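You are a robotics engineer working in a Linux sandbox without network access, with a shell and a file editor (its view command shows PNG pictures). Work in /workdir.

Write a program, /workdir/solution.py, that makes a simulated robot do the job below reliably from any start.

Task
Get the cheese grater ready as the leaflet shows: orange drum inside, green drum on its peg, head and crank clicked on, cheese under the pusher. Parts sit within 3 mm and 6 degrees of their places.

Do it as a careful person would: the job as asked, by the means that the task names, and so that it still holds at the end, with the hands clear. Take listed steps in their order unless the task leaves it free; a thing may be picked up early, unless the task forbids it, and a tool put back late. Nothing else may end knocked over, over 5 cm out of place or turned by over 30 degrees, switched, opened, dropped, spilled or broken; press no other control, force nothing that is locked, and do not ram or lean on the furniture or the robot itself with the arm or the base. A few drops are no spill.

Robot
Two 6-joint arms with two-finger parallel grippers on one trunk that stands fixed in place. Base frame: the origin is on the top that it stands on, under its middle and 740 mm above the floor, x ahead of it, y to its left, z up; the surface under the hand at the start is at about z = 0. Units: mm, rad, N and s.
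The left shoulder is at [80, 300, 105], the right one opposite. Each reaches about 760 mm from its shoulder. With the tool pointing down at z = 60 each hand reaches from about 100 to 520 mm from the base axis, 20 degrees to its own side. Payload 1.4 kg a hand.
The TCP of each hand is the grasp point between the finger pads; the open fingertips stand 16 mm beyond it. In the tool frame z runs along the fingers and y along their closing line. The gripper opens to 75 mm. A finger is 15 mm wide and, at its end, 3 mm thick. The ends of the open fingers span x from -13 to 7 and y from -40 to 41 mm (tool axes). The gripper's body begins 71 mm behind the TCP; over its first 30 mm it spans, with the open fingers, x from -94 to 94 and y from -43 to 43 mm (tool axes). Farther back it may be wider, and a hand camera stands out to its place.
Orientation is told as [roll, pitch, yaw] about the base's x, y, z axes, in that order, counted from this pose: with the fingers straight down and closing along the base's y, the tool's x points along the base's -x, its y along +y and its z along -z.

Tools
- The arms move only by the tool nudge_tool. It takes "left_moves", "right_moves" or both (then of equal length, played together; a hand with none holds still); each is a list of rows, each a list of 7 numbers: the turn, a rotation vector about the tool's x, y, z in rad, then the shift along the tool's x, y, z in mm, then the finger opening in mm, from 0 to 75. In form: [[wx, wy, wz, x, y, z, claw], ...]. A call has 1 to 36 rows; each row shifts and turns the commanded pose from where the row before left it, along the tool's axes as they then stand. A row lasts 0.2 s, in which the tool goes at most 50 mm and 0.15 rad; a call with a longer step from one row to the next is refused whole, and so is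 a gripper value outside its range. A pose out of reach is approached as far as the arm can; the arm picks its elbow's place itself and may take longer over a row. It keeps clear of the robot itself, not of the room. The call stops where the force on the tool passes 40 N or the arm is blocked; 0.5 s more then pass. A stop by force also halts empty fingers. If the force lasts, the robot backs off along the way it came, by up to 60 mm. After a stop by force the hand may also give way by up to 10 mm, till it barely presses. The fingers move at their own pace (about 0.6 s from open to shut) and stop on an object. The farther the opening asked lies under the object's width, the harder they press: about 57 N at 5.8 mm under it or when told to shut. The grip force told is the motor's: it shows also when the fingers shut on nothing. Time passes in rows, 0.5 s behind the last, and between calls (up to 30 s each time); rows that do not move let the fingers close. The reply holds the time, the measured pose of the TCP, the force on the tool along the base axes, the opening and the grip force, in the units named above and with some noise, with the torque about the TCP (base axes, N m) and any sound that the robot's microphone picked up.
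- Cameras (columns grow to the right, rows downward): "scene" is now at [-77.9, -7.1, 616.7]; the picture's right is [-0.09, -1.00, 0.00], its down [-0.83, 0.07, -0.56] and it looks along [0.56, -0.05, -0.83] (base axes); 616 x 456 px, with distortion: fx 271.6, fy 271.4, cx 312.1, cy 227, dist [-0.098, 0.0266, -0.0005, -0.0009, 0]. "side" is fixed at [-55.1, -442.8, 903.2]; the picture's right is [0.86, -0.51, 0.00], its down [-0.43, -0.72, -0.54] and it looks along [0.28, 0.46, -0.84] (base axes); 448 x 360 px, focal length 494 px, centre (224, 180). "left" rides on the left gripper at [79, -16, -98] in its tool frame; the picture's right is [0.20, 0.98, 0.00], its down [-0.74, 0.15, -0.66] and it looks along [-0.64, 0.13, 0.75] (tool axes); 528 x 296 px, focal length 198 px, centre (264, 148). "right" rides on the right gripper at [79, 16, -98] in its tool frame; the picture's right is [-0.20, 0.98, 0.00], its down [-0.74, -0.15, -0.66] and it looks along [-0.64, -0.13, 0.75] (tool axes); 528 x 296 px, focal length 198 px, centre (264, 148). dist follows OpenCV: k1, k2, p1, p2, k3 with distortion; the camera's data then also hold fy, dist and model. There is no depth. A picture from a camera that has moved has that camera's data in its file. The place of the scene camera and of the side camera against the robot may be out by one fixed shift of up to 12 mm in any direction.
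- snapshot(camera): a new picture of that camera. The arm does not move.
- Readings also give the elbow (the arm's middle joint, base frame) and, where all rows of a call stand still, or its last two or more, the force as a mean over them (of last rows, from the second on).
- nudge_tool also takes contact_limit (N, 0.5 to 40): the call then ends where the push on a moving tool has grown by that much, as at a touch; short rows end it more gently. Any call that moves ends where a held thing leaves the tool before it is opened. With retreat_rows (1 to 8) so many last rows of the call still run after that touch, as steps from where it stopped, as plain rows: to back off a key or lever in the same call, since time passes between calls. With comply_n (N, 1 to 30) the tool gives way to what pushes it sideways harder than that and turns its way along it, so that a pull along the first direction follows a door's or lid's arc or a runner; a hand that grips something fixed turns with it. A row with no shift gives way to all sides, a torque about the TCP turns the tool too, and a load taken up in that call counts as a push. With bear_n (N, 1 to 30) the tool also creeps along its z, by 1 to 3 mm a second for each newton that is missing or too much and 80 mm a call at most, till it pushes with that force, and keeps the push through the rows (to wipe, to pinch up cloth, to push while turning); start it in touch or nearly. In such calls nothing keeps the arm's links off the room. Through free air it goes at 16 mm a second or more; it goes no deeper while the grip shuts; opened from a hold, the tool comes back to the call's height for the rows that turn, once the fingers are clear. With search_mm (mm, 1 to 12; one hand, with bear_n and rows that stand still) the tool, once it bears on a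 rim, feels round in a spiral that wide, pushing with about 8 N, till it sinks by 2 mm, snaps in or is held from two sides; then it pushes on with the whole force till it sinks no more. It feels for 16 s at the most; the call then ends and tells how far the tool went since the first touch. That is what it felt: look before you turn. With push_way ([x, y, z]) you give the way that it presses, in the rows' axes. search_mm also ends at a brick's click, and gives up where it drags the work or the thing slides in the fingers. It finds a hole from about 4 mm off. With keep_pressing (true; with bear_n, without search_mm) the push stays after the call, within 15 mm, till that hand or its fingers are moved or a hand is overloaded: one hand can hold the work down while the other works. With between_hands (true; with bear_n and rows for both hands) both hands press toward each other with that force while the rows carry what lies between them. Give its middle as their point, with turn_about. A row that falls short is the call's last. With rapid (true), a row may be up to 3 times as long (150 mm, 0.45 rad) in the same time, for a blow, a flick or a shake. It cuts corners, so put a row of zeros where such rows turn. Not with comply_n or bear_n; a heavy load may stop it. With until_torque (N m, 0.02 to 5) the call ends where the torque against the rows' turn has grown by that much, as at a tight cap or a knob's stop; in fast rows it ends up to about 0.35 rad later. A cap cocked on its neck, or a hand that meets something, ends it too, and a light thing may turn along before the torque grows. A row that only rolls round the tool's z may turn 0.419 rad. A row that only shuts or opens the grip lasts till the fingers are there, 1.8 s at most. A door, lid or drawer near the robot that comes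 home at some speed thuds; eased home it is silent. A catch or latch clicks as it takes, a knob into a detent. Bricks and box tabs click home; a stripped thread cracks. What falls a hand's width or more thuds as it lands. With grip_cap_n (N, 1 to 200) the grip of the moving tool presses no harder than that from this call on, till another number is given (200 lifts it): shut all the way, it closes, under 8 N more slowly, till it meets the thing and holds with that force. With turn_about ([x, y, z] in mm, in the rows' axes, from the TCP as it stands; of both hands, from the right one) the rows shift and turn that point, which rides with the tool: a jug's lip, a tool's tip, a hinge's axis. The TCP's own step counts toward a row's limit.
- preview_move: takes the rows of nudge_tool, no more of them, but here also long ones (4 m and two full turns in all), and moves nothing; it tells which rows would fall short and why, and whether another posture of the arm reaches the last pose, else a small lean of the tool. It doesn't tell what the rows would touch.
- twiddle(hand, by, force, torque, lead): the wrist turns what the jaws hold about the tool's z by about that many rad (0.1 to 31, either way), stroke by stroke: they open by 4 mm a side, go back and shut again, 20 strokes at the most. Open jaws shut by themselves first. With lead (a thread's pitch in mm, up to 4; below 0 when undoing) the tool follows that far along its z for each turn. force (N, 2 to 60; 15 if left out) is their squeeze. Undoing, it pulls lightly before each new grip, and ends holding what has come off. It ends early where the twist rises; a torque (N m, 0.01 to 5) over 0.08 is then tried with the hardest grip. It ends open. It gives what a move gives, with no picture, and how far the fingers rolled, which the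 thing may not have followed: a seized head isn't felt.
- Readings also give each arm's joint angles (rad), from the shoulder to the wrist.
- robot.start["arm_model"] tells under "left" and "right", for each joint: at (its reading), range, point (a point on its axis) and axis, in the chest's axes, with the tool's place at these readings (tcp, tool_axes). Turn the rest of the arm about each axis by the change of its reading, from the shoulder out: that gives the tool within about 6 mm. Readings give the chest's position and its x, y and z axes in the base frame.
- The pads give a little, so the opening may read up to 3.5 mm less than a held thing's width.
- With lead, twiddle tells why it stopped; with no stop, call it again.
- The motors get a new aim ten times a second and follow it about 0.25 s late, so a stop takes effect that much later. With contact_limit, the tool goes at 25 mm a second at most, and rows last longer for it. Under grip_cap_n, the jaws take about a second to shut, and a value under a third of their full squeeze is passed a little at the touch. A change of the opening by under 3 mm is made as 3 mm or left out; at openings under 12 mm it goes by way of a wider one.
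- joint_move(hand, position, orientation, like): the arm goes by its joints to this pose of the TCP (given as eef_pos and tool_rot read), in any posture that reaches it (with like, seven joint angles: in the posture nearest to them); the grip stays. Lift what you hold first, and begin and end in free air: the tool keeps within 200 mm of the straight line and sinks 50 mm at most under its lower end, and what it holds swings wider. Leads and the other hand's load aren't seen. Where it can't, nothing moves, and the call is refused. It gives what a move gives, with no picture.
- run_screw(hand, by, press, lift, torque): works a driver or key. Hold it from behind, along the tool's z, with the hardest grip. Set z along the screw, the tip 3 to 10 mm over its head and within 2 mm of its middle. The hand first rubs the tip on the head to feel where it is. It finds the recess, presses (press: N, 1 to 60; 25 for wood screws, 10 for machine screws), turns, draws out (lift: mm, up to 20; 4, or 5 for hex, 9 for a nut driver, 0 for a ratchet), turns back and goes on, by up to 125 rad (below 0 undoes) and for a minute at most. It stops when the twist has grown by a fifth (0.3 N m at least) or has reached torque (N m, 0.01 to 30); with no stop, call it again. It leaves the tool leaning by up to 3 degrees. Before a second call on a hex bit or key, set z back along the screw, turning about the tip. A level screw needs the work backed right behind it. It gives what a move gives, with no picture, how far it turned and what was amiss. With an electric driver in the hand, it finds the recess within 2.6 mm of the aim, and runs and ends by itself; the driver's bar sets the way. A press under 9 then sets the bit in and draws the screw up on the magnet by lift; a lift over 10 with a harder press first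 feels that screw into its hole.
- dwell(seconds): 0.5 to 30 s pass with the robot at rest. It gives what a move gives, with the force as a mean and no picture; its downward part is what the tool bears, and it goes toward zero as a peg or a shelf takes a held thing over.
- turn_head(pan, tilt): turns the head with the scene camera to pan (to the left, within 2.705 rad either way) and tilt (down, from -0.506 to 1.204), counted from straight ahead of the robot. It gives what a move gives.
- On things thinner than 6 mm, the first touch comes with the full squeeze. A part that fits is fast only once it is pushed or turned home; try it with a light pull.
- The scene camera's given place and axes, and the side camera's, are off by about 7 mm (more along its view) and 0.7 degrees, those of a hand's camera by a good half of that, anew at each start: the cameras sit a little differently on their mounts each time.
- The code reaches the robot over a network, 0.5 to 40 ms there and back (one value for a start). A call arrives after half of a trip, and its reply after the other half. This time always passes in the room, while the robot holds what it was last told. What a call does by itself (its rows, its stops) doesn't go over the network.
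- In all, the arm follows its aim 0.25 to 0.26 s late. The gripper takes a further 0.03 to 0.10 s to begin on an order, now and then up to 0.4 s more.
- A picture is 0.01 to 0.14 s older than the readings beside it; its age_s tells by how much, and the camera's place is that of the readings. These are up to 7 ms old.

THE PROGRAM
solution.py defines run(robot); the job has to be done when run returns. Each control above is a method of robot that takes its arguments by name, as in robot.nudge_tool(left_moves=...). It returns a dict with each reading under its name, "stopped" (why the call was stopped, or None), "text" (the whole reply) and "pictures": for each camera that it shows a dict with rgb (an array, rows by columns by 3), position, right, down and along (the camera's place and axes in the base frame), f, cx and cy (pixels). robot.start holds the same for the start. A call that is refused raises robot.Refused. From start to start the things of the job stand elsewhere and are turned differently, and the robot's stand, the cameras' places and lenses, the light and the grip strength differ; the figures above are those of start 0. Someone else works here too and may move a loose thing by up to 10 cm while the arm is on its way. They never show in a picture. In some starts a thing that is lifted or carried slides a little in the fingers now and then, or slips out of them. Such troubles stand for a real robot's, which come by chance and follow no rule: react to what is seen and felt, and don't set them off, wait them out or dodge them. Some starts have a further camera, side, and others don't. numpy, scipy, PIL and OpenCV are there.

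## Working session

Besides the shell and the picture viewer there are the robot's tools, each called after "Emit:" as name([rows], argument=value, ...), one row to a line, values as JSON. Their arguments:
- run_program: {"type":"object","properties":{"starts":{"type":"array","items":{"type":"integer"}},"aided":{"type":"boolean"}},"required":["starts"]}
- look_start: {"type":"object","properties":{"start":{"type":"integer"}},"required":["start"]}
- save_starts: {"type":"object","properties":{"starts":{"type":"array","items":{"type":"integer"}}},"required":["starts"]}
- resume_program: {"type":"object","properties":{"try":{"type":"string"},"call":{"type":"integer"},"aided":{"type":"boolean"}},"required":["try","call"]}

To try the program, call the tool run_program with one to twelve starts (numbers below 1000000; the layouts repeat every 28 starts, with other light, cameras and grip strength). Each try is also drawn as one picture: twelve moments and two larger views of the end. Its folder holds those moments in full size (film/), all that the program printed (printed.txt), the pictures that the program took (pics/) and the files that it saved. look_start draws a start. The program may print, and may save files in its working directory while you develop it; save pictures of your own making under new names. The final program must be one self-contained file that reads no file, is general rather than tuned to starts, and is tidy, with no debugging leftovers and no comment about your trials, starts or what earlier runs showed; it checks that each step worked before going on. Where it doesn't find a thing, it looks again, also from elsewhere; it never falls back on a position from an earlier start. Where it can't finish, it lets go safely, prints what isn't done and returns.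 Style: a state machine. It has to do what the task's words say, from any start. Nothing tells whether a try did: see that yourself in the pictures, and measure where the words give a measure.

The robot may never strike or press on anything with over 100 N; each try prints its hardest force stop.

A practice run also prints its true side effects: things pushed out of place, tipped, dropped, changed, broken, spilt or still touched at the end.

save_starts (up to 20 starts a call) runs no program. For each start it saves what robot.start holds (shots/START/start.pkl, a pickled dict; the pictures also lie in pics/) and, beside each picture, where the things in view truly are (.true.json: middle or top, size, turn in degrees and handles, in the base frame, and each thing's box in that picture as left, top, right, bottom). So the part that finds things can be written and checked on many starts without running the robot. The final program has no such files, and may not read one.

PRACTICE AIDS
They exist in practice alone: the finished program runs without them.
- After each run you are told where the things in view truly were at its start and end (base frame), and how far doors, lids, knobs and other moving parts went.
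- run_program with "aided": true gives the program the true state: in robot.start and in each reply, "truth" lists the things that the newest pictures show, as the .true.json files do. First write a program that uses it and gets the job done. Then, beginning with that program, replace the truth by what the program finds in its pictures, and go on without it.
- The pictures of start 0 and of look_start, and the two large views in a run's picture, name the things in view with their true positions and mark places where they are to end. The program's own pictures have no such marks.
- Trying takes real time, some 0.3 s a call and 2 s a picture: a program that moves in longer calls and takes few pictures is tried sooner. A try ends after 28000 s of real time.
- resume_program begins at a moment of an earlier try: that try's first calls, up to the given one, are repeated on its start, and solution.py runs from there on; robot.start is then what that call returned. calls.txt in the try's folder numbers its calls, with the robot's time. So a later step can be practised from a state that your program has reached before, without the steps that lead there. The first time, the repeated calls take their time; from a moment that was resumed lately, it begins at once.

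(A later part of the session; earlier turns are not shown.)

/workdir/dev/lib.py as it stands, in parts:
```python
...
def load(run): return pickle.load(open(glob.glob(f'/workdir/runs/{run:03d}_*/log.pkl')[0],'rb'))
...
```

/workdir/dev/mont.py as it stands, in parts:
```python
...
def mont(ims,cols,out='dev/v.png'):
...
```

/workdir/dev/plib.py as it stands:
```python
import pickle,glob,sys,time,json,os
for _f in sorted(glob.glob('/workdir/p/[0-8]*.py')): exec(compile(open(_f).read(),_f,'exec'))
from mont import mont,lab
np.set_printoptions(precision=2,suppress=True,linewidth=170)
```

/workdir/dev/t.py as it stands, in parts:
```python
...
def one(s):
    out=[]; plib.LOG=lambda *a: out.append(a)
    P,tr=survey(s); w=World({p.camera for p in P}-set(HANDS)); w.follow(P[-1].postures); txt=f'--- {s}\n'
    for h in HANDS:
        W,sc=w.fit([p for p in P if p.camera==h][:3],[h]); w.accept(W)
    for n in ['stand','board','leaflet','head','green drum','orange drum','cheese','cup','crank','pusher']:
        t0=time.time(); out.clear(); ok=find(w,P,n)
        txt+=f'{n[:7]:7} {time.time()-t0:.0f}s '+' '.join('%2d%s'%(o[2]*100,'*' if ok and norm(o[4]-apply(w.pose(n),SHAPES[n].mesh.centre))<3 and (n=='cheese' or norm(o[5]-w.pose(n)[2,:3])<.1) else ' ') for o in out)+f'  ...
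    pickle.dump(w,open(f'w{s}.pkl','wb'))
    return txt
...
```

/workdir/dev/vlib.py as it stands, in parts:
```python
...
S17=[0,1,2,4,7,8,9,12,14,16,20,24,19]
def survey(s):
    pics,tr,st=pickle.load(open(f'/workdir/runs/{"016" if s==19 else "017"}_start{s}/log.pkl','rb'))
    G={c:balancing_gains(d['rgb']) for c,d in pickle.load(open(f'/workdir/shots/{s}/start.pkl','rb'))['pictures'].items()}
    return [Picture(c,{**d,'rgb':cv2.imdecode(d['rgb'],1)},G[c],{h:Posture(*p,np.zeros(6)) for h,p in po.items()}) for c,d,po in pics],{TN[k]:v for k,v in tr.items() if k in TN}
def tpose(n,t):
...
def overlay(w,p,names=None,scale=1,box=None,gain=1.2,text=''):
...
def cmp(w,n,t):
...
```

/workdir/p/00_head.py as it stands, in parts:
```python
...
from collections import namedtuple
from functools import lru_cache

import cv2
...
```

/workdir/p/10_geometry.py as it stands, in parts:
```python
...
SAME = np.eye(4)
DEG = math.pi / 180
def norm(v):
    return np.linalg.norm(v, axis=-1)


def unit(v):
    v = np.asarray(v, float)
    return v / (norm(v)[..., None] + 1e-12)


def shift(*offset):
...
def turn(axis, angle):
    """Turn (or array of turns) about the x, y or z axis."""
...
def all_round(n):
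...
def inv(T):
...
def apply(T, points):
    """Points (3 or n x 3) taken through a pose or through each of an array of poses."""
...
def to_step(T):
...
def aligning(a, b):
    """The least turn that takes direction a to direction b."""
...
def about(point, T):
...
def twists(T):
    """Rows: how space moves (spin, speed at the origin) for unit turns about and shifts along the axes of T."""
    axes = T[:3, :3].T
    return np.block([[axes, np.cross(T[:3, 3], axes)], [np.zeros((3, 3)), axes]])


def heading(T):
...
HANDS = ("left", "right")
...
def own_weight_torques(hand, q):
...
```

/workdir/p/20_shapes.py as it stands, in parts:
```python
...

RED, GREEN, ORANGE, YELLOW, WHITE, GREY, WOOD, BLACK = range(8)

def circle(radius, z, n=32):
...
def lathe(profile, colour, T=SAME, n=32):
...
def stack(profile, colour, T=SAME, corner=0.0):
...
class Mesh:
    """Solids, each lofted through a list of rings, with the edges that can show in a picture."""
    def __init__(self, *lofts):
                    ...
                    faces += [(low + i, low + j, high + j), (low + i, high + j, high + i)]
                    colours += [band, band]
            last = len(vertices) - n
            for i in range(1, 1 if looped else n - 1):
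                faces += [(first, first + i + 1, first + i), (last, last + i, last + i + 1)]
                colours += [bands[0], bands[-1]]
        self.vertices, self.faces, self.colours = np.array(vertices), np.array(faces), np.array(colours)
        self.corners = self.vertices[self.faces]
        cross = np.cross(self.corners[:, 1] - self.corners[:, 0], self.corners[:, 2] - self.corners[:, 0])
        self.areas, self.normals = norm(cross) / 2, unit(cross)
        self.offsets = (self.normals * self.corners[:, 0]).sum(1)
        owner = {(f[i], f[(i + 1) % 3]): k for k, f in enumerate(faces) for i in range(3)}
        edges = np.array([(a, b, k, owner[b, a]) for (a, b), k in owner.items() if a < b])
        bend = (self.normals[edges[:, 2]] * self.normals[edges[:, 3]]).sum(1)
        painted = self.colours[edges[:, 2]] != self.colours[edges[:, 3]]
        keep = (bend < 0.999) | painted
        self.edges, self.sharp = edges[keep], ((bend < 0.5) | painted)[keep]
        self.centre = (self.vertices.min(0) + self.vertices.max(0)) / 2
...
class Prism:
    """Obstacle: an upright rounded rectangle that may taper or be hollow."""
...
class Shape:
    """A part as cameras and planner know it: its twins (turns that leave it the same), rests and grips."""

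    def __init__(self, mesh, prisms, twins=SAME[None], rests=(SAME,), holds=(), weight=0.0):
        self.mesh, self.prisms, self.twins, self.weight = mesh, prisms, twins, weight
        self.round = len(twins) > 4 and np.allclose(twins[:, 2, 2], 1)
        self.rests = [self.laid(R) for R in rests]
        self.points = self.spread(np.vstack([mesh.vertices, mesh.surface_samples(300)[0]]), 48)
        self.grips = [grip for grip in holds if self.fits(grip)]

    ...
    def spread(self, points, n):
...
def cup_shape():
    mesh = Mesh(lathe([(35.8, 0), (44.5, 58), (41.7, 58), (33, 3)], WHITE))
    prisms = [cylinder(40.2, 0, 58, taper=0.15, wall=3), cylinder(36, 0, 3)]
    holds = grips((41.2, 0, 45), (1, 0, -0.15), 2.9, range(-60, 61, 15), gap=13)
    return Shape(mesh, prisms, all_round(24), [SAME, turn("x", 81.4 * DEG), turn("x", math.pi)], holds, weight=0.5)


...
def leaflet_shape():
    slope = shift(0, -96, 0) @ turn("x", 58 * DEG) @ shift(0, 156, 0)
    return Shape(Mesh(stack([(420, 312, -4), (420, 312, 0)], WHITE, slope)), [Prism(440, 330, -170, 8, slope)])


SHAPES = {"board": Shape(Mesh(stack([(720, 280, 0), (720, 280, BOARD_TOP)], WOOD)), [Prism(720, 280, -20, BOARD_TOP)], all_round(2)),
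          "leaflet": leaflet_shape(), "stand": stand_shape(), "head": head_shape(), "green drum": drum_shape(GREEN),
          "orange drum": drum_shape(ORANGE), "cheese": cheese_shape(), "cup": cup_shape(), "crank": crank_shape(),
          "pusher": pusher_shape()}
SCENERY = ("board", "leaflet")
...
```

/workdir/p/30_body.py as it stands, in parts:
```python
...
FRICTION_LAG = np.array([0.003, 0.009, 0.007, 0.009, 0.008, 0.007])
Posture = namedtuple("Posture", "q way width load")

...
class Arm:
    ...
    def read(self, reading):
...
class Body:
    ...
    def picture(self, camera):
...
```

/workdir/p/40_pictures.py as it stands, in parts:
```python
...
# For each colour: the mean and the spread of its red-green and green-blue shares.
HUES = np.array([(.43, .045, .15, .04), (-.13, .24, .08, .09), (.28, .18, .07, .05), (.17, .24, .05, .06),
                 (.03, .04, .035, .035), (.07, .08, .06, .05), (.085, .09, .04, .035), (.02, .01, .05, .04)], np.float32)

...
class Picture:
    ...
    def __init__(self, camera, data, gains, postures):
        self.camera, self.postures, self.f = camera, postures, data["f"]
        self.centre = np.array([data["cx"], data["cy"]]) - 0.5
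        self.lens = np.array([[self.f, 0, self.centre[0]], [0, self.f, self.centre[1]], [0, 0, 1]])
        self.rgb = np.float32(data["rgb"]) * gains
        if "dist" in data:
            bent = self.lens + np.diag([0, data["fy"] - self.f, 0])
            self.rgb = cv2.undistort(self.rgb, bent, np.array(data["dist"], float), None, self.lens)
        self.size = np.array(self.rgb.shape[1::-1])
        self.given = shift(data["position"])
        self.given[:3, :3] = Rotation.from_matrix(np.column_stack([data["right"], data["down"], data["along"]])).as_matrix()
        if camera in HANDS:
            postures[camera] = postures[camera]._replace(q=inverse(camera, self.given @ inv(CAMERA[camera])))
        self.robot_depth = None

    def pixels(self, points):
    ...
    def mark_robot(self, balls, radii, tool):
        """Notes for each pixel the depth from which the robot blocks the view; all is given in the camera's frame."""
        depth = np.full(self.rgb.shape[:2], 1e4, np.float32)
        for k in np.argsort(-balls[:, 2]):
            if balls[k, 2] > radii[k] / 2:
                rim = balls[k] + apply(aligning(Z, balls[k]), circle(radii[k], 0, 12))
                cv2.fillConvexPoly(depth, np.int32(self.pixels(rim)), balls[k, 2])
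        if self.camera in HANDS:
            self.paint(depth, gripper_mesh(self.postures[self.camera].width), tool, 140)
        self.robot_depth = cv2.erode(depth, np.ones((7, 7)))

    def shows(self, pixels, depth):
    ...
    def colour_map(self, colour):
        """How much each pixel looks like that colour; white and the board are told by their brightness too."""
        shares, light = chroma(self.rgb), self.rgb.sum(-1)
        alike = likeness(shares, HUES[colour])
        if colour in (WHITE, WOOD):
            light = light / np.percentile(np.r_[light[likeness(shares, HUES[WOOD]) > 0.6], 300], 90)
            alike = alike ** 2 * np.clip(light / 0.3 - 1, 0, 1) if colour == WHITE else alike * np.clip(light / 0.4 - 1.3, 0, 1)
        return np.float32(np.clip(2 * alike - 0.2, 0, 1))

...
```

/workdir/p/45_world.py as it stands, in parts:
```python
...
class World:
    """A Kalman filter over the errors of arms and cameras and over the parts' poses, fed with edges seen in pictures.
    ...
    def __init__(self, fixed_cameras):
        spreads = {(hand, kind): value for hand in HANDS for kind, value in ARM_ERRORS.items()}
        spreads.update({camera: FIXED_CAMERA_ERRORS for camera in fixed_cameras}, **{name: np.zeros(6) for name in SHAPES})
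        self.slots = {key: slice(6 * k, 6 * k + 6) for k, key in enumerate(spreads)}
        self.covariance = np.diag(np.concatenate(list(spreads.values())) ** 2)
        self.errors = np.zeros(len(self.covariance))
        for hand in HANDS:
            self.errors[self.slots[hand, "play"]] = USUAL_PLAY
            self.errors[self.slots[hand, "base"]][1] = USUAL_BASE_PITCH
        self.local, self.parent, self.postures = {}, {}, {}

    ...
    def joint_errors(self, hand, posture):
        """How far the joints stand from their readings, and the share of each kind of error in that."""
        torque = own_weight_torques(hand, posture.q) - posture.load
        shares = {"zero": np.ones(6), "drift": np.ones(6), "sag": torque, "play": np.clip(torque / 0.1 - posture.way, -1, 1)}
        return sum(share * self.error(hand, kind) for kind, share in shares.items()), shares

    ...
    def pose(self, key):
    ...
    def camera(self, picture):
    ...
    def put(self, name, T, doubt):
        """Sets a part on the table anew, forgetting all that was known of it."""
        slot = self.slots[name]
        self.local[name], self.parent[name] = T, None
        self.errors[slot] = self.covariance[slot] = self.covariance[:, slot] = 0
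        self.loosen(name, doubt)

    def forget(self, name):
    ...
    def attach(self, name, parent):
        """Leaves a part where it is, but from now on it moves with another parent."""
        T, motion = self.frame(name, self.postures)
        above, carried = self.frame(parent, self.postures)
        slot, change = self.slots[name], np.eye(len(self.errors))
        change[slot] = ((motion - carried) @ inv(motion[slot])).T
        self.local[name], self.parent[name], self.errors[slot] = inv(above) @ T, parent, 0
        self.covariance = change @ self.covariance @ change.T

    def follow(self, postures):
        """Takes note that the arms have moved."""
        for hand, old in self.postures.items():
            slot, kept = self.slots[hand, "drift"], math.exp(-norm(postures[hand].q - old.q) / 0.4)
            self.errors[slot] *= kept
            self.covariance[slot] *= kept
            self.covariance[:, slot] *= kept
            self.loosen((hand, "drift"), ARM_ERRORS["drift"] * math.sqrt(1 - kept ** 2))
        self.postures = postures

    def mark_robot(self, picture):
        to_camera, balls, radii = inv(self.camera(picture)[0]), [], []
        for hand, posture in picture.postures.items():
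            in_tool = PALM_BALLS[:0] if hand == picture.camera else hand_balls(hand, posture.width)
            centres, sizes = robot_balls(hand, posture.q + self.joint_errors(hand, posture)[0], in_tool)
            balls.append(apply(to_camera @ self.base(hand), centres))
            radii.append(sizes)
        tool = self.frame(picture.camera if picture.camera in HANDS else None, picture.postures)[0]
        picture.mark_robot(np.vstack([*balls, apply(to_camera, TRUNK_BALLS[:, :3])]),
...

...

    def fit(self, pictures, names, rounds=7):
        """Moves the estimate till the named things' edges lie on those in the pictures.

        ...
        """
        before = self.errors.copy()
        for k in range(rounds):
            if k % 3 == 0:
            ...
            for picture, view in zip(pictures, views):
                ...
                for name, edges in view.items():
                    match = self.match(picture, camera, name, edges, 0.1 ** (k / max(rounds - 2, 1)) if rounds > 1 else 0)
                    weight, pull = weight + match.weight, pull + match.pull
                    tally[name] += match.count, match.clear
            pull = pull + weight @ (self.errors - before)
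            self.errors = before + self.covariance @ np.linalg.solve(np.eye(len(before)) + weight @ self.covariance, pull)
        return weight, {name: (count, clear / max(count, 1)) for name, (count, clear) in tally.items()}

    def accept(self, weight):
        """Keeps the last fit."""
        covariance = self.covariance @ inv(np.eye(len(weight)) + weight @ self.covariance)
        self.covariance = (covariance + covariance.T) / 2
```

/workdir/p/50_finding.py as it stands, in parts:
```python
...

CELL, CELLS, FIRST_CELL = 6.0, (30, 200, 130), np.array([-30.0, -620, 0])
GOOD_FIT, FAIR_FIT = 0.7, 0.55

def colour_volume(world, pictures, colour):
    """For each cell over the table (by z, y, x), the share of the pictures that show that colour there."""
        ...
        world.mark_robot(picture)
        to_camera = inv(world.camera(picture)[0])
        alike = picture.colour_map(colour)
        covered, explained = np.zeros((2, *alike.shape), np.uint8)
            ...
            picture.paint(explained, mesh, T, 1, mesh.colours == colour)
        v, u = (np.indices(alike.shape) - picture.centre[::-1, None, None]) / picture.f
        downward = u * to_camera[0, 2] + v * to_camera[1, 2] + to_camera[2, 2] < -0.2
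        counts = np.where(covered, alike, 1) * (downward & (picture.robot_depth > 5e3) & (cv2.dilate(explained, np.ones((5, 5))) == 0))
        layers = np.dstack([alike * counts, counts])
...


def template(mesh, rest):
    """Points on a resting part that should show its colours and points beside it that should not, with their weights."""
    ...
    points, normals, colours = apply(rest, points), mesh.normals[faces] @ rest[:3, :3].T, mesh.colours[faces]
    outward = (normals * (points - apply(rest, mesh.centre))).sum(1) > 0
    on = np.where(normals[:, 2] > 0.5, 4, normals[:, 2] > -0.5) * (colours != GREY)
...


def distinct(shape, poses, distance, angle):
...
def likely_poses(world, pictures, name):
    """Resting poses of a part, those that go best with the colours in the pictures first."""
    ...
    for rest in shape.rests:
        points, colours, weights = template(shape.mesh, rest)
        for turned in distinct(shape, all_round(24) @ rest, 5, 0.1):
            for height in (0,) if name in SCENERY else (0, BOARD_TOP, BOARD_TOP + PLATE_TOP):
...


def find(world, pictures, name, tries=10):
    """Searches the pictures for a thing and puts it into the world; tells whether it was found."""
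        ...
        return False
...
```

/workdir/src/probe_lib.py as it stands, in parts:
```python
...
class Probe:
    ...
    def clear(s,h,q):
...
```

View /workdir/dev/v.png

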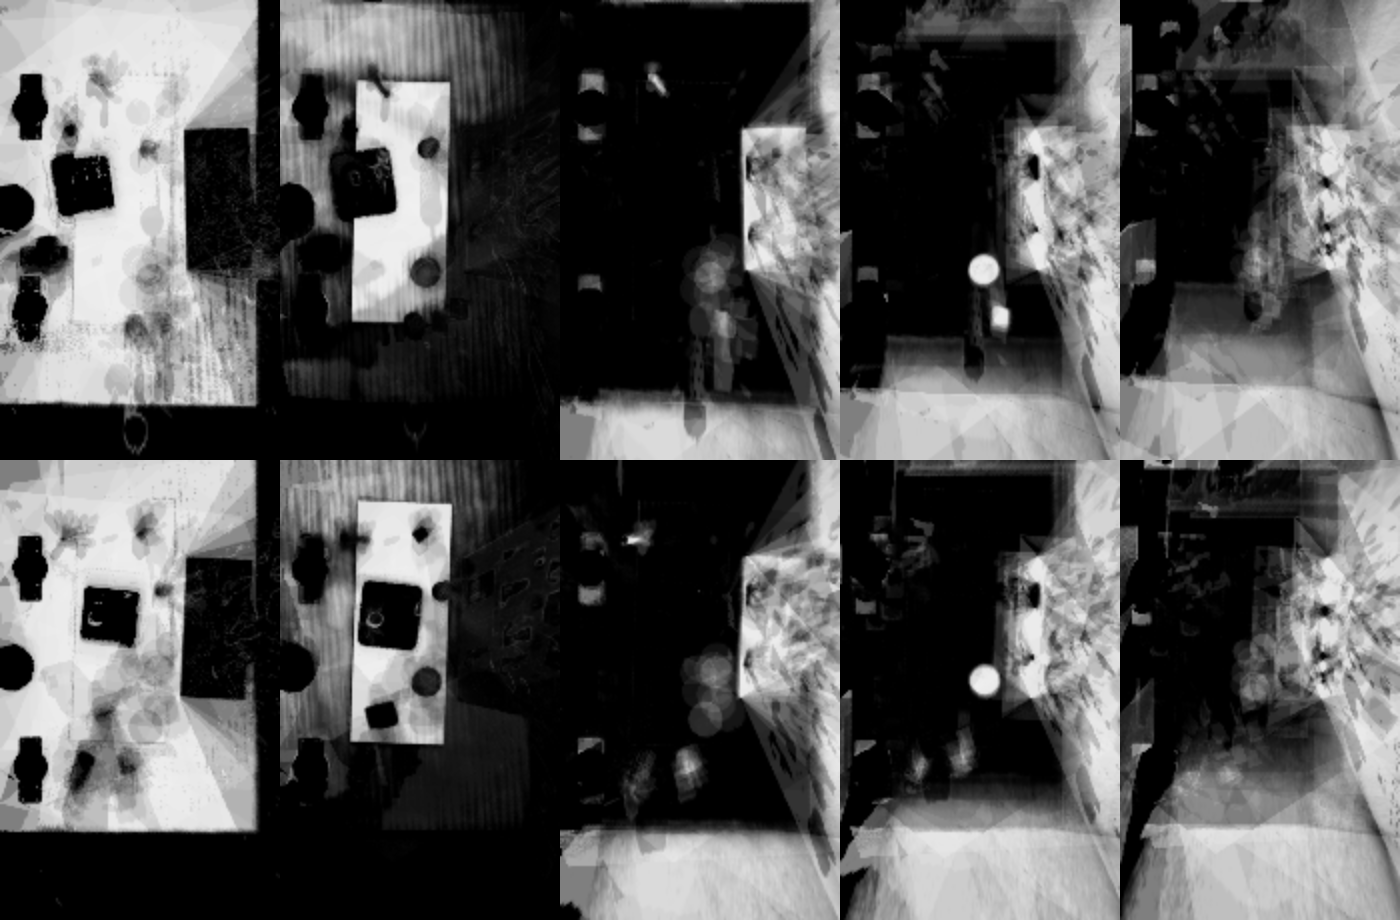

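```bash
cd /workdir && python3 - <<'E'
import glob
def sub(f,a,b,n=1):
    s=open(f).read(); assert a in s,(f,a); open(f,'w').write(s.replace(a,b))
for f in glob.glob('p/*.py'):
    s=open(f).read(); open(f,'w').write(s.replace('np.cross(','cross('))
sub('p/10_geometry.py','''def unit(v):''','''def cross(a, b):
    a, b = np.asarray(a), np.asarray(b)
    return a.take((1, 2, 0), -1) * b.take((2, 0, 1), -1) - a.take((2, 0, 1), -1) * b.take((1, 2, 0), -1)


def unit(v):''')
sub('p/10_geometry.py','''    return np.linalg.norm(v, axis=-1)''','''    return np.sqrt(np.einsum("...i,...i", v, v))''')
sub('p/10_geometry.py','''    axes = T[:3, :3].T
    return np.block([[axes, cross(T[:3, 3], axes)], [np.zeros((3, 3)), axes]])''','''    rows = np.zeros((6, 6))
    rows[:3, :3] = rows[3:, 3:] = T[:3, :3].T
    rows[:3, 3:] = cross(T[:3, 3], T[:3, :3].T)
    return rows''')
sub('p/30_body.py','"q way width load"','"q way width torque"')
sub('p/45_world.py','''        torque = own_weight_torques(hand, posture.q) - posture.load
        shares = {"zero": np.ones(6), "drift": np.ones(6), "sag": torque, "play": np.clip(torque / 0.1 - posture.way, -1, 1)}''','''        shares = {"zero": np.ones(6), "drift": np.ones(6), "sag": posture.torque,
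                  "play": np.clip(posture.torque / 0.1 - posture.way, -1, 1)}''')
sub('dev/vlib.py','Posture(*p,np.zeros(6))','Posture(*p,own_weight_torques(h,p[0]))')
sub('p/40_pictures.py','''        for k in np.argsort(-balls[:, 2]):
            if balls[k, 2] > radii[k] / 2:
                rim = balls[k] + apply(aligning(Z, balls[k]), circle(radii[k], 0, 12))
                cv2.fillConvexPoly(depth, np.int32(self.pixels(rim)), balls[k, 2])''','''        across = unit(cross(balls, Y))
        rims = circle(1, 0, 12)[:, :2] @ np.stack([across, cross(across, unit(balls))], 1) * radii[:, None, None]
        rims = np.int32(self.pixels(balls[:, None] + rims))
        for k in np.argsort(-balls[:, 2]):
            if balls[k, 2] > radii[k] / 2:
                cv2.fillConvexPoly(depth, rims[k], balls[k, 2])''')
sub('p/40_pictures.py','self.robot_depth = None','self.robot_depth, self.marked_from = None, SAME')
sub('p/45_world.py','''        to_camera, balls, radii = inv(self.camera(picture)[0]), [], []
''','''        to_camera, balls, radii = inv(self.camera(picture)[0]), [], []
        if norm(to_step(to_camera @ picture.marked_from) / spread(0.005, 2)) < 1:
            return
        picture.marked_from = inv(to_camera)
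''')
sub('p/20_shapes.py','''rests=(SAME,), holds=(), weight=0.0):
        self.mesh, self.prisms, self.twins, self.weight = mesh, prisms, twins, weight''','''rests=(SAME,), holds=(), weight=0.0, solid=None):
        self.mesh, self.solid, self.prisms, self.twins, self.weight = mesh, solid or mesh, prisms, twins, weight''')
sub('p/20_shapes.py','''turn("x", math.pi)], holds, weight=0.5)''','''turn("x", math.pi)], holds, weight=0.5,
                 solid=Mesh(lathe([(35.8, 0), (44.5, 58)], WHITE)))''')
sub('p/20_shapes.py','''    return Shape(Mesh(stack([(420, 312, -4), (420, 312, 0)], WHITE, slope)), [Prism(440, 330, -170, 8, slope)])''','''    return Shape(Mesh(stack([(420, 312, -4), (420, 312, 0)], WHITE, slope)), [Prism(440, 330, -170, 8, slope)],
                 solid=Mesh(stack([(420, 190, 3), (420, 190, 12)], WHITE), stack([(420, 60, 70), (420, 60, 100)], WHITE, shift(0, 30, 0))))''')
sub('p/50_finding.py','template(shape.mesh, rest)','template(shape.solid, rest)')
sub('p/50_finding.py','''    outward = (normals * (points - apply(rest, mesh.centre))).sum(1) > 0''','''    outward = np.maximum((normals * (points - apply(rest, mesh.centre))).sum(1), 0)''')
sub('p/50_finding.py','(30, 200, 130)','(28, 226, 136)')
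sub('p/50_finding.py','''        v, u = (np.indices(alike.shape) - picture.centre[::-1, None, None]) / picture.f
        downward = u * to_camera[0, 2] + v * to_camera[1, 2] + to_camera[2, 2] < -0.2
        counts = np.where(covered, alike, 1) * (downward & (picture.robot_depth > 5e3) & (cv2.dilate(explained, np.ones((5, 5))) == 0))''','''        rays = np.dstack([*np.indices(alike.shape)[::-1], np.ones(alike.shape)]) @ (camera[:3, :3] @ inv(picture.lens)).T
        ground = camera[:2, 3] + rays[..., :2] * camera[2, 3] / np.maximum(-rays[..., 2:], 0.01)
        free = (rays[..., 2] < -0.2) & (ground < world.walls).all(-1) & (picture.robot_depth > 5e3)
        counts = np.where(covered, alike, 1) * (free & (cv2.dilate(explained, np.ones((5, 5))) == 0))''')
sub('p/50_finding.py','''        to_camera = inv(world.camera(picture)[0])
        alike = picture.colour_map(colour)''','''        camera = world.camera(picture)[0]
        to_camera, alike = inv(camera), picture.colour_map(colour)''')
sub('p/50_finding.py','''def template(''','''def find_walls(world, pictures):
    """The table's wood ends at the walls ahead and to the left."""
    wood = colour_volume(world, pictures, WOOD)[0]
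    ends = [np.flatnonzero(ndimage.minimum_filter1d(np.percentile(wood, 80, axis), 5) > 0.4)[-1] + 2 for axis in (0, 1)]
    world.walls = FIRST_CELL[:2] + CELL * np.array(ends)


def template(''')
sub('p/45_world.py','''        self.local, self.parent, self.postures = {}, {}, {}''','''        self.local, self.parent, self.postures, self.walls = {}, {}, {}, np.full(2, np.inf)''')
sub('p/20_shapes.py','GREY, WOOD, BLACK = range(8)','GREY, WOOD, BEECH, BLACK = range(9)')
sub('p/20_shapes.py','BOARD_TOP)], WOOD))','BOARD_TOP)], BEECH))')
sub('p/40_pictures.py','''(.17, .24, .05, .06),
                 (.03, .04, .035, .035), (.07, .08, .06, .05), (.085, .09, .04, .035), ''','''(.17, .24, .05, .06), (.03, .04, .035, .035),
                 (.07, .08, .06, .05), (.085, .09, .04, .035), (.08, .09, .04, .035), ''')
sub('p/40_pictures.py','''        if colour in (WHITE, WOOD):
''','''        if colour in (WHITE, WOOD):
            alike = alike ** 2
        if colour in (WHITE, BEECH):
''')
sub('p/40_pictures.py','''alike = alike ** 2 * np.clip(light / 0.3 - 1, 0, 1) if colour == WHITE else alike * np.clip(light / 0.4 - 1.3, 0, 1)''','''alike = alike * np.clip(light / 0.3 - 1 if colour == WHITE else light / 0.4 - 1.3, 0, 1)''')
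sub('dev/t.py',"        t0=time.time(); out.clear();","        if n=='leaflet': find_walls(w,P); txt+=f'walls {w.walls} {w.walls-tr[\"board\"][\"centre\"][:2]}\\n'\n        t0=time.time(); out.clear();")
sub('dev/t.py','find(w,P,n)','find(w,P,n,6)')
E
cat > dev/ed.py <<'E'
import glob,os
os.chdir('/workdir')
def sub(f,a,b):
    f=f if '/' in f else glob.glob(f'p/{f}*')[0]
    s=open(f).read(); assert a in s,(f,a); open(f,'w').write(s.replace(a,b))
def between(f,a,b,new):
    f=f if '/' in f else glob.glob(f'p/{f}*')[0]
    s=open(f).read(); i=s.index(a); j=s.index(b,i+1) if b else len(s); open(f,'w').write(s[:i]+new+s[j:])
E
cd dev; OMP_NUM_THREADS=1 python3 t.py > t.out; for n in walls stand board leaflet head green orange cheese cup crank pusher; do grep ^$n t.out; done
```

```text
Traceback (most recent call last):
  File "/workdir/dev/t.py", line 1, in <module>
    import vlib,plib
  File "/workdir/dev/vlib.py", line 1, in <module>
    from plib import *
  File "/workdir/dev/plib.py", line 2, in <module>
    for _f in sorted(glob.glob('/workdir/p/[0-8]*.py')): exec(compile(open(_f).read(),_f,'exec'))
                                                         ~~~~^^^^^^^^^^^^^^^^^^^^^^^^^^^^^^^^^^^^
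  File "/workdir/p/20_shapes.py", line 315, in <module>
    SHAPES = {"board": Shape(Mesh(stack([(720, 280, 0), (720, 280, BOARD_TOP)], BEECH)), [Prism(720, 280, -20, BOARD_TOP)], all_round(2)),
                             ~~~~^^^^^^^^^^^^^^^^^^^^^^^^^^^^^^^^^^^^^^^^^^^^^^^^^^^^^^
  File "/workdir/p/20_shapes.py", line 46, in __init__
    cross = cross(self.corners[:, 1] - self.corners[:, 0], self.corners[:, 2] - self.corners[:, 0])
            ^^^^^
UnboundLocalError: cannot access local variable 'cross' where it is not associated with a value
```

```bash
cd /workdir/dev && python3 - <<'E'
from ed import *
sub('20','cross = cross(self','spans = cross(self')
sub('20','norm(cross) / 2, unit(cross)','norm(spans) / 2, unit(spans)')
E
OMP_NUM_THREADS=1 python3 t.py > t.out; for n in walls stand board leaflet head green orange cheese cup crank pusher; do grep ^$n t.out | tr -s ' '; done
```

```text
walls [738. 490.] [406. 591.]
walls [732. 694.] [406. 646.]
walls [732. 436.] [413. 581.]
walls [744. 502.] [415. 625.]
walls [684. 538.] [405. 627.]
walls [678. 436.] [401. 595.]
walls [744. 586.] [413. 629.]
walls [726. 688.] [391. 613.]
walls [744. 586.] [409. 611.]
walls [732. 490.] [401. 627.]
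walls [732. 592.] [402. 610.]
walls [684. 436.] [397. 601.]
walls [726. 436.] [391. 611.]
stand 4s 88* 51* 28 84 23 21 [ 1.7 -2.5 3.3 -0.4 0.4]
stand 3s 84* 41* 23 20 28 20 [ 1.2 1.9 2.2 -0. 0.3]
stand 4s 63* 23 26 25 56 21 [ 1.6 -0.8 5.9 0.6 0.6]
stand 4s 70* 25 22 27 35 16 [4.9 9.4 0.9 0.4 0.1]
stand 4s 83* 46 82 30 49 24 [-0.8 -1. 4.7 -0.2 0.5]
stand 4s 86* 24 39 26 30 27 [-4.8 -1.5 0.8 -0.2 0.4]
stand 4s 68* 28 53 24 24 27 [ 8.8 -1.2 0.5 0.2 0.6]
stand 4s 78* 23 39 24 25 23 [-3.5 1.8 4.1 0.7 0.1]
stand 4s 83* 26 83 43 82 28 [11.2 2.2 0.8 0.4 0.2]
stand 4s 84* 28 83 19 77 28 [-1.2 2.1 2.1 -0.2 0.5]
stand 4s 86* 41* 28 86* 81 21 [-2.8 0.8 0.8 0.4 0.7]
stand 3s 84* 40 26 37 28 23 [-0.1 -0. 0.7 -0.4 0.5]
stand 4s 81 39 28 85* 28 23 [-2.2 0.6 1. -0.5 0.3]
board 2s 12 13 14 7 11 12 None
board 2s 26 23 21 27 15 18 None
board 3s 20 10 13 15 17 11 None
board 3s 16 26 19 53 17 16 None
board 2s 15 14 11 15 21 16 None
board 3s 17 19 11 11 20 20 None
board 3s 68* 49 14 16 15 17 [ 8.8 1.4 0. -0.2 0. ]
board 3s 72* 20 14 50 19 21 [-3.4 2.6 0. 0.3 0. ]
board 2s 22 11 12 63 82* 10 [11.7 1.5 0. 0.1 0. ]
board 2s 60* 15 19 9 10 17 [ 3. -125.1 0. 0.1 0. ]
board 2s 78* 10 18 9 59 12 [-2. 2.2 0. 0.2 0. ]
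board 2s 18 15 14 13 11 17 None
board 2s 56 80* 14 18 17 14 [-2.5 0.9 0. 0.3 0. ]
leaflet 2s 19 46 75* 22 17 18 [-9.3 -1.5 0.4 0.3 0. ]
leaflet 2s 75 20 77* 17 24 31 [-6.8 5.6 0.4 0.5 0. ]
leaflet 2s 18 21 62* 20 20 18 [-4.4 -0.4 0.4 0. 0. ]
leaflet 2s 50 26 24 18 36 22 None
leaflet 3s 19 43 15 17 38 21 None
leaflet 2s 21 28 17 65* 16 20 [-11.4 0.6 0.4 0.5 0. ]
leaflet 3s 38 18 30 68* 13 20 [0.8 5.7 0.4 0.7 0. ]
leaflet 3s 18 22 63* 20 17 17 [-12.8 5.1 0.4 -0.1 0. ]
leaflet 2s 71* 41 50 21 17 17 [0.7 3.2 0.4 0.6 0. ]
leaflet 3s 51 16 21 28 21 23 None
leaflet 2s 53 40 18 33 30 15 None
leaflet 2s 49 40 18 18 20 16 None
leaflet 2s 22 15 19 59* 13 14 [-16.8 2.4 0.4 -1.1 0. ]
head 4s 85* 33 59* 45 39 54 [ 0.1 1.1 -0.8 0.5 0.1]
head 4s 85* 59* 84* 43 45 51 [3.2 3.9 1.5 0.1 0.3]
head 3s 61* 50 28 27 42 26 [ 4.9 -0.8 -2.1 -0.2 1.2]
head 3s 70* 51 50 66 33 43 [ 4.5 8.2 3. -0.6 1.3]
head 3s 48* 74* 47 76* 39 27 [-1.3 2.2 4.3 1.1 0.2]
head 3s 38 45 50 39 38 43 None
head 3s 83* 55* 34 51* 44 30 [11.2 3.7 -0.4 0.4 0.1]
head 3s 83* 56 26 70* 36 28 [-0.3 3.2 0.6 0.2 0.3]
head 4s 85* 56* 28 47* 47 43 [11.4 3.4 -0.8 0.6 0.4]
head 4s 88* 45 51* 40 35 30 [-1.2 5.6 -0.1 0. 0.7]
head 3s 86* 43 48 46 31 28 [-3.3 3.6 -1.7 -0.4 0.6]
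head 2s 87* 86* 54 62* 46 38 [-0.2 0.6 -0.3 -0.3 0.6]
head 3s 42 60 44 78* 49 42 [ -3.8 4.4 0.8 -117.4 0.2]
green d 4s 77* 12 15 8 13 15 [ 1.5 -2.5 0.1 0. 0.2]
green d 3s 78* 18 16 20 16 16 [ 3.6 3. -1.3 0. 0.3]
green d 3s 57* 16 13 19 20 26 [ 9.1 -1.5 -0.1 0. 0.9]
green d 3s 65* 17 15 14 16 11 [ 8.1 6.1 -0.4 0. 0.7]
green d 3s 79* 20 16 20 13 14 [0.4 0.8 5.1 0. 0.6]
green d 3s 73* 12 17 14 11 13 [ 1.5 -0.7 -1.2 0. 0.3]
green d 3s 75* 15 10 20 8 14 [13.8 1. -0.1 0. 0.2]
green d 3s 77* 21 19 15 11 18 [ 2.3 3.5 -1. 0. 0.3]
green d 3s 74* 18 14 17 11 14 [13. 2.2 -1. 0. 0.4]
green d 3s 75* 17 18 16 17 15 [-0.4 2.8 0.5 0. 0.8]
green d 3s 79* 13 17 16 18 14 [ 0.1 2.3 -0.2 0. 0.5]
green d 2s 78* 15 18 17 17 11 [-1.1 -1.1 1.2 0. 0.6]
green d 3s 78* 13 16 9 12 12 [-2. 0.1 0.6 0. 0.2]
orange 3s 75* 26 22 25 27 35 [-0.7 -0.3 0.3 0. 0.1]
orange 3s 75* 38 15 12 16 10 [2.6 3.4 2.7 0. 0.5]
orange 3s 62* 14 10 10 10 11 [4.8 0.2 0.2 0. 0.4]
orange 3s 47 11 12 12 13 21 None
orange 3s 68* 13 7 15 10 9 [-1. 1.5 4.3 0. 0.6]
orange 3s 63* 18 14 10 12 12 [-2.4 2.5 -1.1 0. 0.3]
orange 3s 57* 12 13 16 8 10 [13. 4.5 1.4 0. 0.3]
orange 3s 74* 69* 12 7 10 10 [-1.1 3.8 1.3 0. 0.5]
orange 3s 64* 22 13 21 26 15 [12.4 5.1 -0.1 0. -0.5]
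orange 3s 67* 17 14 32 12 30 [ 0.1 6.8 1.2 0. -0.4]
orange 3s 69* 22 18 15 9 16 [-2.9 5.8 0.9 0. 0.2]
orange 3s 75* 8 12 12 10 10 [0.4 1.5 0.4 0. 0.4]
orange 4s 74* 21 19 8 15 7 [-4.1 2.7 0.1 0. 0.1]
cheese 2s 88* 83* 87* 0 0 0 [ -0.5 -2.6 0.8 0.5 -89.6]
cheese 2s 85 85* 40 34 87* 6 [ 0.5 -0.2 1.6 -0.1 -4. ]
cheese 2s 48* 73* 0 0 0 0 [10. -5. -1.4 -2.2 1.1]
cheese 2s 82* 38* 82* 47 54 80 [10.3 4.8 -3.9 2.6 1.3]
cheese 2s 93* 38* 7 6 7 14 [1.5 1. 3.3 0.6 0.6]
cheese 2s 88* 88* 32* 27 88 44 [ 2.8 -3.9 -4.8 0.4 -1. ]
cheese 2s 84 83* 52 85* 84* 48* [14.7 -0.7 -0. -2.7 1.2]
cheese 2s 91* 82* 90* 0 0 0 [ 2.7 2.3 -0.9 0.7 0.4]
cheese 2s 91* 90* 53* 38 86* 0 [12.1 0.9 -1.6 0.5 1.5]
cheese 2s 91* 49* 93* 33 7 4 [-1.8 2. 0.8 -1.5 0.9]
cheese 2s 94* 86* 77* 47 90* 22 [-0.7 1.2 -1. 2.5 -1.9]
cheese 2s 50* 86* 86* 40 53 10 [ 1.6 -2.9 -0.8 -3.4 1.9]
cheese 2s 73* 88* 52* 87* 87* 54* [-3.3 -0.5 0.8 -0.1 0.6]
cup 3s 47 86* 30 34 37 38 [0.6 0.2 0.7 0. 0.5]
cup 2s 51 86* 36 39 43 39 [1.4 3.4 1.2 0. 0.8]
cup 3s 59* 36 19 25 24 27 [ 7.6 -1.6 -2.8 0. 0.6]
cup 2s 24 40 64* 22 23 28 [4. 8.2 8. 0. 1.5]
cup 2s 46 85* 34 34 38 32 [0.3 1.4 6.1 0. 0.4]
cup 2s 84* 47 26 33 31 31 [ 0.3 1.3 -1.1 0. 0.2]
cup 2s 47 84* 35 33 34 40 [13. 2.7 0.9 0. 0.5]
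cup 3s 45 79* 33 32 35 32 [0.6 2.4 0.8 0. 0.5]
cup 2s 44 85* 39 34 38 32 [11.8 4.3 1.2 0. 0.4]
cup 2s 43 83* 28 28 31 32 [-0.2 5.4 1.5 0. 0.3]
cup 3s 36 84* 31 30 26 33 [-0.9 6.8 1.2 0. 0.6]
cup 2s 41 85* 30 28 38 32 [1.1 1. 0.7 0. 0.2]
cup 3s 40 81* 32 33 38 32 [-3.3 2.1 -0.5 0. 0.5]
crank 3s 85* 40 38 84* 27 37 [ 0.7 -3.5 2.1 0. 1.2]
crank 3s 85* 52 86* 42 46 42 [ 1.6 0.2 -0.1 -0.4 0.6]
crank 3s 63* 40 34 24 0 0 [ 7.7 -4.4 0.7 -0. 0.6]
crank 3s 77* 39 41 46 26 35 [ 6.5 3.3 -1.1 0.9 0.7]
crank 4s 87* 33 32 42 40 33 [ 1. -0.7 4.7 -0.3 1.1]
crank 3s 84* 33 42 39 40 73* [ 0.5 -1.8 -0.5 0. 1. ]
crank 4s 81* 42 39 28 28 35 [12.9 -1.7 1. 0.2 0.6]
crank 4s 87* 41 44 25 36 37 [1.2 1.1 1.9 0.1 1.1]
crank 3s 84* 43 24 23 39 48 [12.1 1.5 0.1 0. 0.5]
crank 3s 37 83* 40 41 46 30 [-2.7 1.9 0.9 0.1 -1.1]
crank 3s 87* 45 45 26 46 23 [ 1.4 1. 0.7 -0.1 1.4]
crank 3s 68* 38 46 40 45 35 [ 0.6 -2.7 -3.9 -1.2 -6.7]
crank 3s 79* 43 41 34 32 41 [-1.3 -1. 1.3 -0.1 0.2]
pusher 3s 82* 38 39 25 61* 44 [ 0.3 0.7 -1.4 0.5 0.3]
pusher 3s 68* 39 46 36 42 42 [ 4.2 5.9 -0.4 89.3 1. ]
pusher 2s 56* 47 26 41 5 35 [ 6.3 -1.4 -0.9 -0.3 1.3]
pusher 2s 26 56 22 31 23 22 None
pusher 3s 31 30 24 23 18 28 None
pusher 3s 59* 27 37 28 26 23 [ 1.9 0.7 -2.7 89.9 1.1]
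pusher 3s 57 56 76* 40 55 46 [12.1 1.2 0.5 0.2 0.6]
pusher 2s 67 62 51 79* 61 28 [ 1.1 4.3 -1.2 -0.5 0.4]
pusher 3s 80* 38 42 34 42 40 [11.1 4.4 -0.7 1.2 1. ]
pusher 2s 66 77* 48 57 62 56 [-0.7 6.5 -0.6 -0.5 0.3]
pusher 3s 84* 39 68* 27 31 44 [-1. 7.3 -0.5 -0.4 0.4]
pusher 2s 63* 25 81* 39 40 38 [ 1.7 0.2 -1.7 -0.2 1.1]
pusher 3s 37 76* 45 39 41 31 [-3.6 2.3 -2.2 0.8 0.7]
```

```bash
cd /workdir/dev && python3 - <<'E'
from ed import *
sub('45','''        self.local, self.parent, self.postures, self.walls''','''        self.accepted = self.errors.copy()
        self.local, self.parent, self.postures, self.walls''')
sub('45','''        self.errors[slot] = self.covariance[slot] = self.covariance[:, slot] = 0''','''        self.errors[slot] = self.accepted[slot] = self.covariance[slot] = self.covariance[:, slot] = 0''')
sub('45','''        self.local[name], self.parent[name], self.errors[slot] = inv(above) @ T, parent, 0
''','''        self.local[name], self.parent[name] = inv(above) @ T, parent
        self.errors[slot] = self.accepted[slot] = 0
''')
sub('45','''            self.errors[slot] *= kept
''','''            self.errors[slot] = self.accepted[slot] = self.errors[slot] * kept
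''')
sub('45','''        before = self.errors.copy()
        for k''','''        for k''')
sub('45','''            pull = pull + weight @ (self.errors - before)
            self.errors = before + self.covariance @ np.linalg.solve(np.eye(len(before)) + weight @ self.covariance, pull)''','''            pull = pull + weight @ (self.errors - self.accepted)
            self.errors = self.accepted + self.covariance @ np.linalg.solve(np.eye(len(pull)) + weight @ self.covariance, pull)''')
sub('45','''        self.covariance = (covariance + covariance.T) / 2
''','''        self.covariance, self.accepted = (covariance + covariance.T) / 2, self.errors.copy()

    def reject(self):
        self.errors = self.accepted.copy()
''')
sub('50','all_round(24) @ rest, 5, 0.1)','all_round(24 * math.ceil(shape.mesh.radius / 100)) @ rest, 5, 0.01)')
between('50','def find(',None,'''def first_doubt(name):
    return np.array([0, 0, 0.025, 5, 5, 0]) if name in SCENERY else spread(0.1, 6)


def locate(world, pictures, name):
    """Fits a thing at its likeliest poses in turn and leaves it at the best; tells whether that is a fair fit."""
    def attempt(T):
        world.reject()
        world.put(name, T, first_doubt(name))
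        count, share = world.fit(pictures, [name], 9)[1][name]
        trials.append((share * count / (count + 15), len(trials), world.pose(name)))
        LOG(name, len(trials), round(share, 2), count, apply(world.pose(name), SHAPES[name].mesh.centre).round(), world.pose(name)[2, :3].round(2))
        return trials[-1][0] > SURE_FIT

    world.forget(name)
    trials = []
    if not any(map(attempt, islice(likely_poses(world, pictures, name), 4 + 2 * len(SHAPES[name].rests)))):
        centre = SHAPES[name].mesh.centre
        any(map(attempt, distinct(SHAPES[name], max(trials)[2] @ about(centre, all_round(4)), 5, 0.1)))
    world.reject()
    world.forget(name)
    if max(trials)[0] > FAIR_FIT:
        world.put(name, max(trials)[2], first_doubt(name))
    return name in world.local


def find(world, pictures, name):
    if locate(world, pictures, name):
        world.accept(world.fit(pictures, [name], first=0.3)[0])
    return name in world.local


def find_everything(world, pictures):
    """First sight of the table. With each thing that is found, the errors of arms and cameras are worked out afresh."""
    for hand in HANDS:
        world.accept(world.fit([picture for picture in pictures if picture.camera == hand][:3], [hand])[0])
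    sketch = deepcopy(world)
    for name in ("stand", "green drum", "orange drum", "head", "board", "cheese", "leaflet", "cup", "crank", "pusher"):
        if name == "leaflet":
            find_walls(sketch, pictures)
            world.walls = sketch.walls
        if locate(sketch, pictures, name):
            world.put(name, sketch.pose(name), 2 * first_doubt(name))
            early = len(world.local) < 4
            weight = world.fit(pictures, list(world.local), 12 if early else 3, first=1 if early else 0.1)[0]
            sketch = deepcopy(world)
            sketch.accept(weight)
    return sketch


''')
sub('50','GOOD_FIT, FAIR_FIT = 0.7, 0.55','SURE_FIT, FAIR_FIT = 0.78, 0.5')
sub('00','from functools import lru_cache\n','from copy import deepcopy\nfrom functools import lru_cache\nfrom itertools import islice\n')
sub('45','names, rounds=7):','names, rounds=7, first=1.0):')
sub('45','0.1 ** (k / max(rounds - 2, 1)) if rounds > 1 else 0','first * (0.1 / first) ** (k / (rounds - 2))')
E
cat > t.py <<'E'
import vlib,plib
from vlib import *
from multiprocessing import Pool
def one(s):
    out=[]; plib.LOG=lambda *a: out.append(a)
    P,tr=survey(s); w=World({p.camera for p in P}-set(HANDS)); w.follow(P[-1].postures); t0=time.time()
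    w=find_everything(w,P); txt=f'walls {s} {time.time()-t0:.0f}s {w.walls-tr["board"]["centre"][:2]}\n'
    pickle.dump(w,open(f'w{s}.pkl','wb')); sc=w.fit(P,list(w.local),3)[1]
    for n in SHAPES:
        ok=n in w.local; v=[o[2] for o in out if o[0]==n]; e=cmp(w,n,tr[n]) if ok else None
        txt+=f'{n[:7]:7} {np.argmax(v)+1}/{len(v)}:{max(v)*100:.0f}'+(f'>{sc[n][1]*100:.0f}'+(f' s{s}{e.round()}' if norm(e[:3]-cmp(w,'stand',tr['stand'])[:3]+[12*(n=='leaflet'),0,0])>6 or abs(e[3:]).max()>4 else '') if ok else f' s{s}NONE')+'\n'
    return txt
if __name__=='__main__':
    for t in Pool(2).imap(one,[int(a) for a in sys.argv[1:]] or S17): print(t,end='')
E
cp t.py t_find.py
OMP_NUM_THREADS=1 python3 t.py > t.out; for n in walls stand board leaflet head green orange cheese cup crank pusher; do echo $n $(grep ^$n t.out | cut -c7- | tr -s ' ' | tr '\n' '|'); done
```

```text
walls 0 29s [406. 591.]|1 34s [406. 640.]|2 39s [419. 587.]|4 34s [403. 607.]|7 35s [405. 627.]|8 35s [401. 595.]|9 32s [407. 635.]|12 34s [391. 613.]|14 33s [403. 611.]|16 33s [401. 627.]|20 27s [408. 610.]|24 25s [403. 601.]|19 33s [391. 611.]|
stand 1/1:88>87| 1/1:84>81| 7/10:76>84| 7/10:72>84| 1/1:83>84| 1/1:87>83| 7/7:83>82| 1/10:78>79| 1/1:83>87| 1/1:84>86| 1/1:86>84| 1/1:84>83| 1/1:81>86|
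board 5/8:14 s0NONE| 7/8:77>85| 4/8:51>58 s2[ 1. -119. 0. -0. 0.]| 2/8:70>77| 8/8:27 s7NONE| 3/3:84>89| 1/1:83>90| 1/1:79>84| 3/3:88>91| 6/6:86>86| 1/1:84>89| 2/8:20 s24NONE| 3/3:81>84|
leaflet t 4/10:46 s0NONE|t 7/10:78>77|t 7/10:68>80|t 7/10:74>74|t 3/10:28 s7NONE|t 9/10:25 s8NONE|t 7/10:45 s9NONE|t 7/10:66>71|t 7/10:73>74|t 7/10:58>60|t 7/10:62>64|t 7/10:65>67|t 7/10:58>63|
head 1/1:87>87| 1/1:86>86| 1/1:82>85| 1/1:88>89| 4/20:77>79| 6/20:78>79 s8[ -1. 3. 1. 103. -1.]| 1/1:87>87| 1/1:83>83| 1/1:84>84| 1/1:88>89| 1/1:87>86| 1/1:85>86| 1/1:79>80 s19[ -9. 2. 2. 176. -0.]|
green d 1/9:78>78|d 1/9:79>78|d 9/9:76>75|d 1/9:71>75|d 1/1:80>79|d 1/9:75>78|d 1/9:78>77|d 9/9:75>77|d 1/9:74>73|d 9/9:75>75|d 1/1:80>79|d 1/9:79>78|d 1/9:79>79|
orange 1/9:72>74| 9/9:73>77| 9/9:69>72| 1/9:66>77| 1/9:58>71| 1/9:65>70| 1/9:55>63| 9/9:74>76| 9/9:66>62| 1/9:60>67| 1/9:69>73| 1/9:71>76| 1/9:75>75|
cheese 1/1:89>89 s0[ 1. -1. 3. 1. -90.]| 1/1:83>94| 1/1:86>88| 1/1:90>91| 1/1:93>92| 1/1:91>92| 1/1:86>88| 1/1:91>92| 1/1:89>89| 1/1:93>93| 2/2:93>92| 2/2:87>90| 1/1:88>89|
cup 2/2:86>86| 2/2:86>87| 1/11:77>79| 2/2:81>82| 2/2:85>84| 2/2:86>86| 2/2:84>85| 2/2:80>80| 2/2:86>86| 2/2:82>83| 2/2:83>85| 2/2:87>87| 2/2:83>82|
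crank 1/1:84>84| 1/1:85>85| 1/1:81>81| 1/1:91>90| 1/1:87>88| 1/1:84>84| 1/1:83>84| 1/1:88>87| 1/1:83>84| 2/2:83>84| 1/1:86>86| 1/1:86>90| 11/11:81>81|
pusher 2/2:82>81| 12/12:81>81| 3/14:69>69| 1/1:83>83| 14/14:33 s7NONE| 6/6:81>81| 3/14:77>78| 2/14:79>79| 2/14:80>80| 13/14:78>77| 1/1:82>82| 2/2:81>82| 3/14:77>78|
```

```bash
cd /workdir/dev && cat >> vlib.py <<'E'
def crops(w,P,point,radius,n=4,size=300,names=None,text=''):
    L=[]
    for p in P:
        w.mark_robot(p); c=apply(inv(w.camera(p)[0]),np.array(point)+np.r_[[[0,0,0]],circle(radius*.5,0,6)]); u=p.pixels(c)
        if p.shows(u,c[:,2]).mean()>.8: L.append((c[0,2],len(L),u[0],p))
    out=[]
    for d,_,u,p in sorted(L)[:n]:
        r=radius*p.f/d; out.append(overlay(w,p,names,size/2/r,(*(u-r),*(u+r)),text=text))
    return out
E
cat > t2.py <<'E'
import plib
from vlib import *
ims=[]
for s,n in ((8,'head'),(19,'head'),(7,'head'),(7,'pusher')):
    P,tr=survey(s); w=pickle.load(open(f'w{s}.pkl','rb')); print(tr[n]); 
    if n in w.local: print(w.pose(n)[2])
    ims+=(crops(w,P,tr[n]['centre'],100,5,text=f'{s} {n}')+[np.zeros((9,9,3))]*5)[:5]
mont(ims,5,'v.png')
P,tr=survey(0); w=pickle.load(open(f'w0.pkl','rb'))
for n in SCENERY:
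    print(tr[n]); w.forget(n)
    for T in islice(likely_poses(w,P,n),5): print(T[:3,3],heading(T)/DEG)
print(template(SHAPES['board'].solid,SAME)[0][::10].round().tolist())
E
OMP_NUM_THREADS=1 python3 t2.py
```

```text
{'name': 'grater head', 'centre': [537.0, 148.0, 43.0], 'size': [86.0, 64.0, 141.0], 'yaw': 116.0, 'tilt': 90, 'foot_top_z': [0.0, 86.0]}
[ 1.   -0.01  0.02 42.84]
{'name': 'grater head', 'centre': [211.0, 302.0, 43.0], 'size': [86.0, 64.0, 141.0], 'yaw': -7.0, 'tilt': 90, 'foot_top_z': [0.0, 86.0]}
[-1.    0.    0.   44.59]
{'name': 'grater head', 'centre': [152.0, 113.0, 83.0], 'size': [86.0, 64.0, 141.0], 'yaw': 73.0, 'tilt': 0, 'foot_top_z': [12.0, 153.0]}
[-0.    0.    1.   16.74]
{'name': 'food pusher', 'centre': [246.0, 46.0, 44.0], 'size': [52.0, 46.0, 64.0], 'yaw': 3.0, 'tilt': 0, 'foot_top_z': [12.0, 76.0]}
{'name': 'short beech board', 'centre': [332.0, -101.0, 6.0], 'size': [720.0, 280.0, 12.0], 'yaw': -89.0, 'tilt': 0, 'foot_top_z': [0.0, 12.0]}
[ 336. -482.    0.] 0.0
[ 318. -500.    0.] 172.49999999999997
[ 264. -482.    0.] 0.0
[ 234. -488.    0.] 176.25
[ 234. -446.    0.] 29.999999999999996
{'name': 'cheese grater leaflet', 'centre': [613.0, -153.0, 133.0], 'size': [420.0, 193.0, 265.0], 'yaw': -88.0, 'tilt': 0, 'foot_top_z': [0.0, 265.0]}
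[ 616.08 -116.18    2.12] -60.00000000000004
[ 593.46 -143.98    2.12] -80.00000000000003
[ 582.41 -159.01    2.12] 94.99999999999999
[ 629.64 -254.      2.12] -90.00000000000001
[ 601.07 -263.98    2.12] 109.99999999999999
[[-191.0, 138.0, 11.0], [-132.0, -36.0, 10.0], [-113.0, 108.0, 10.0], [-77.0, 121.0, 10.0], [-191.0, -30.0, 10.0], [-341.0, -136.0, 10.0], [-4.0, -23.0, 10.0], [242.0, -26.0, 10.0], [-11.0, -26.0, 10.0], [-246.0, 152.0, 8.0], [85.0, 152.0, 7.0], [-372.0, -110.0, 4.0], [342.0, -152.0, 12.0], [178.0, -152.0, 11.0], [372.0, 121.0, 1.0]]
```

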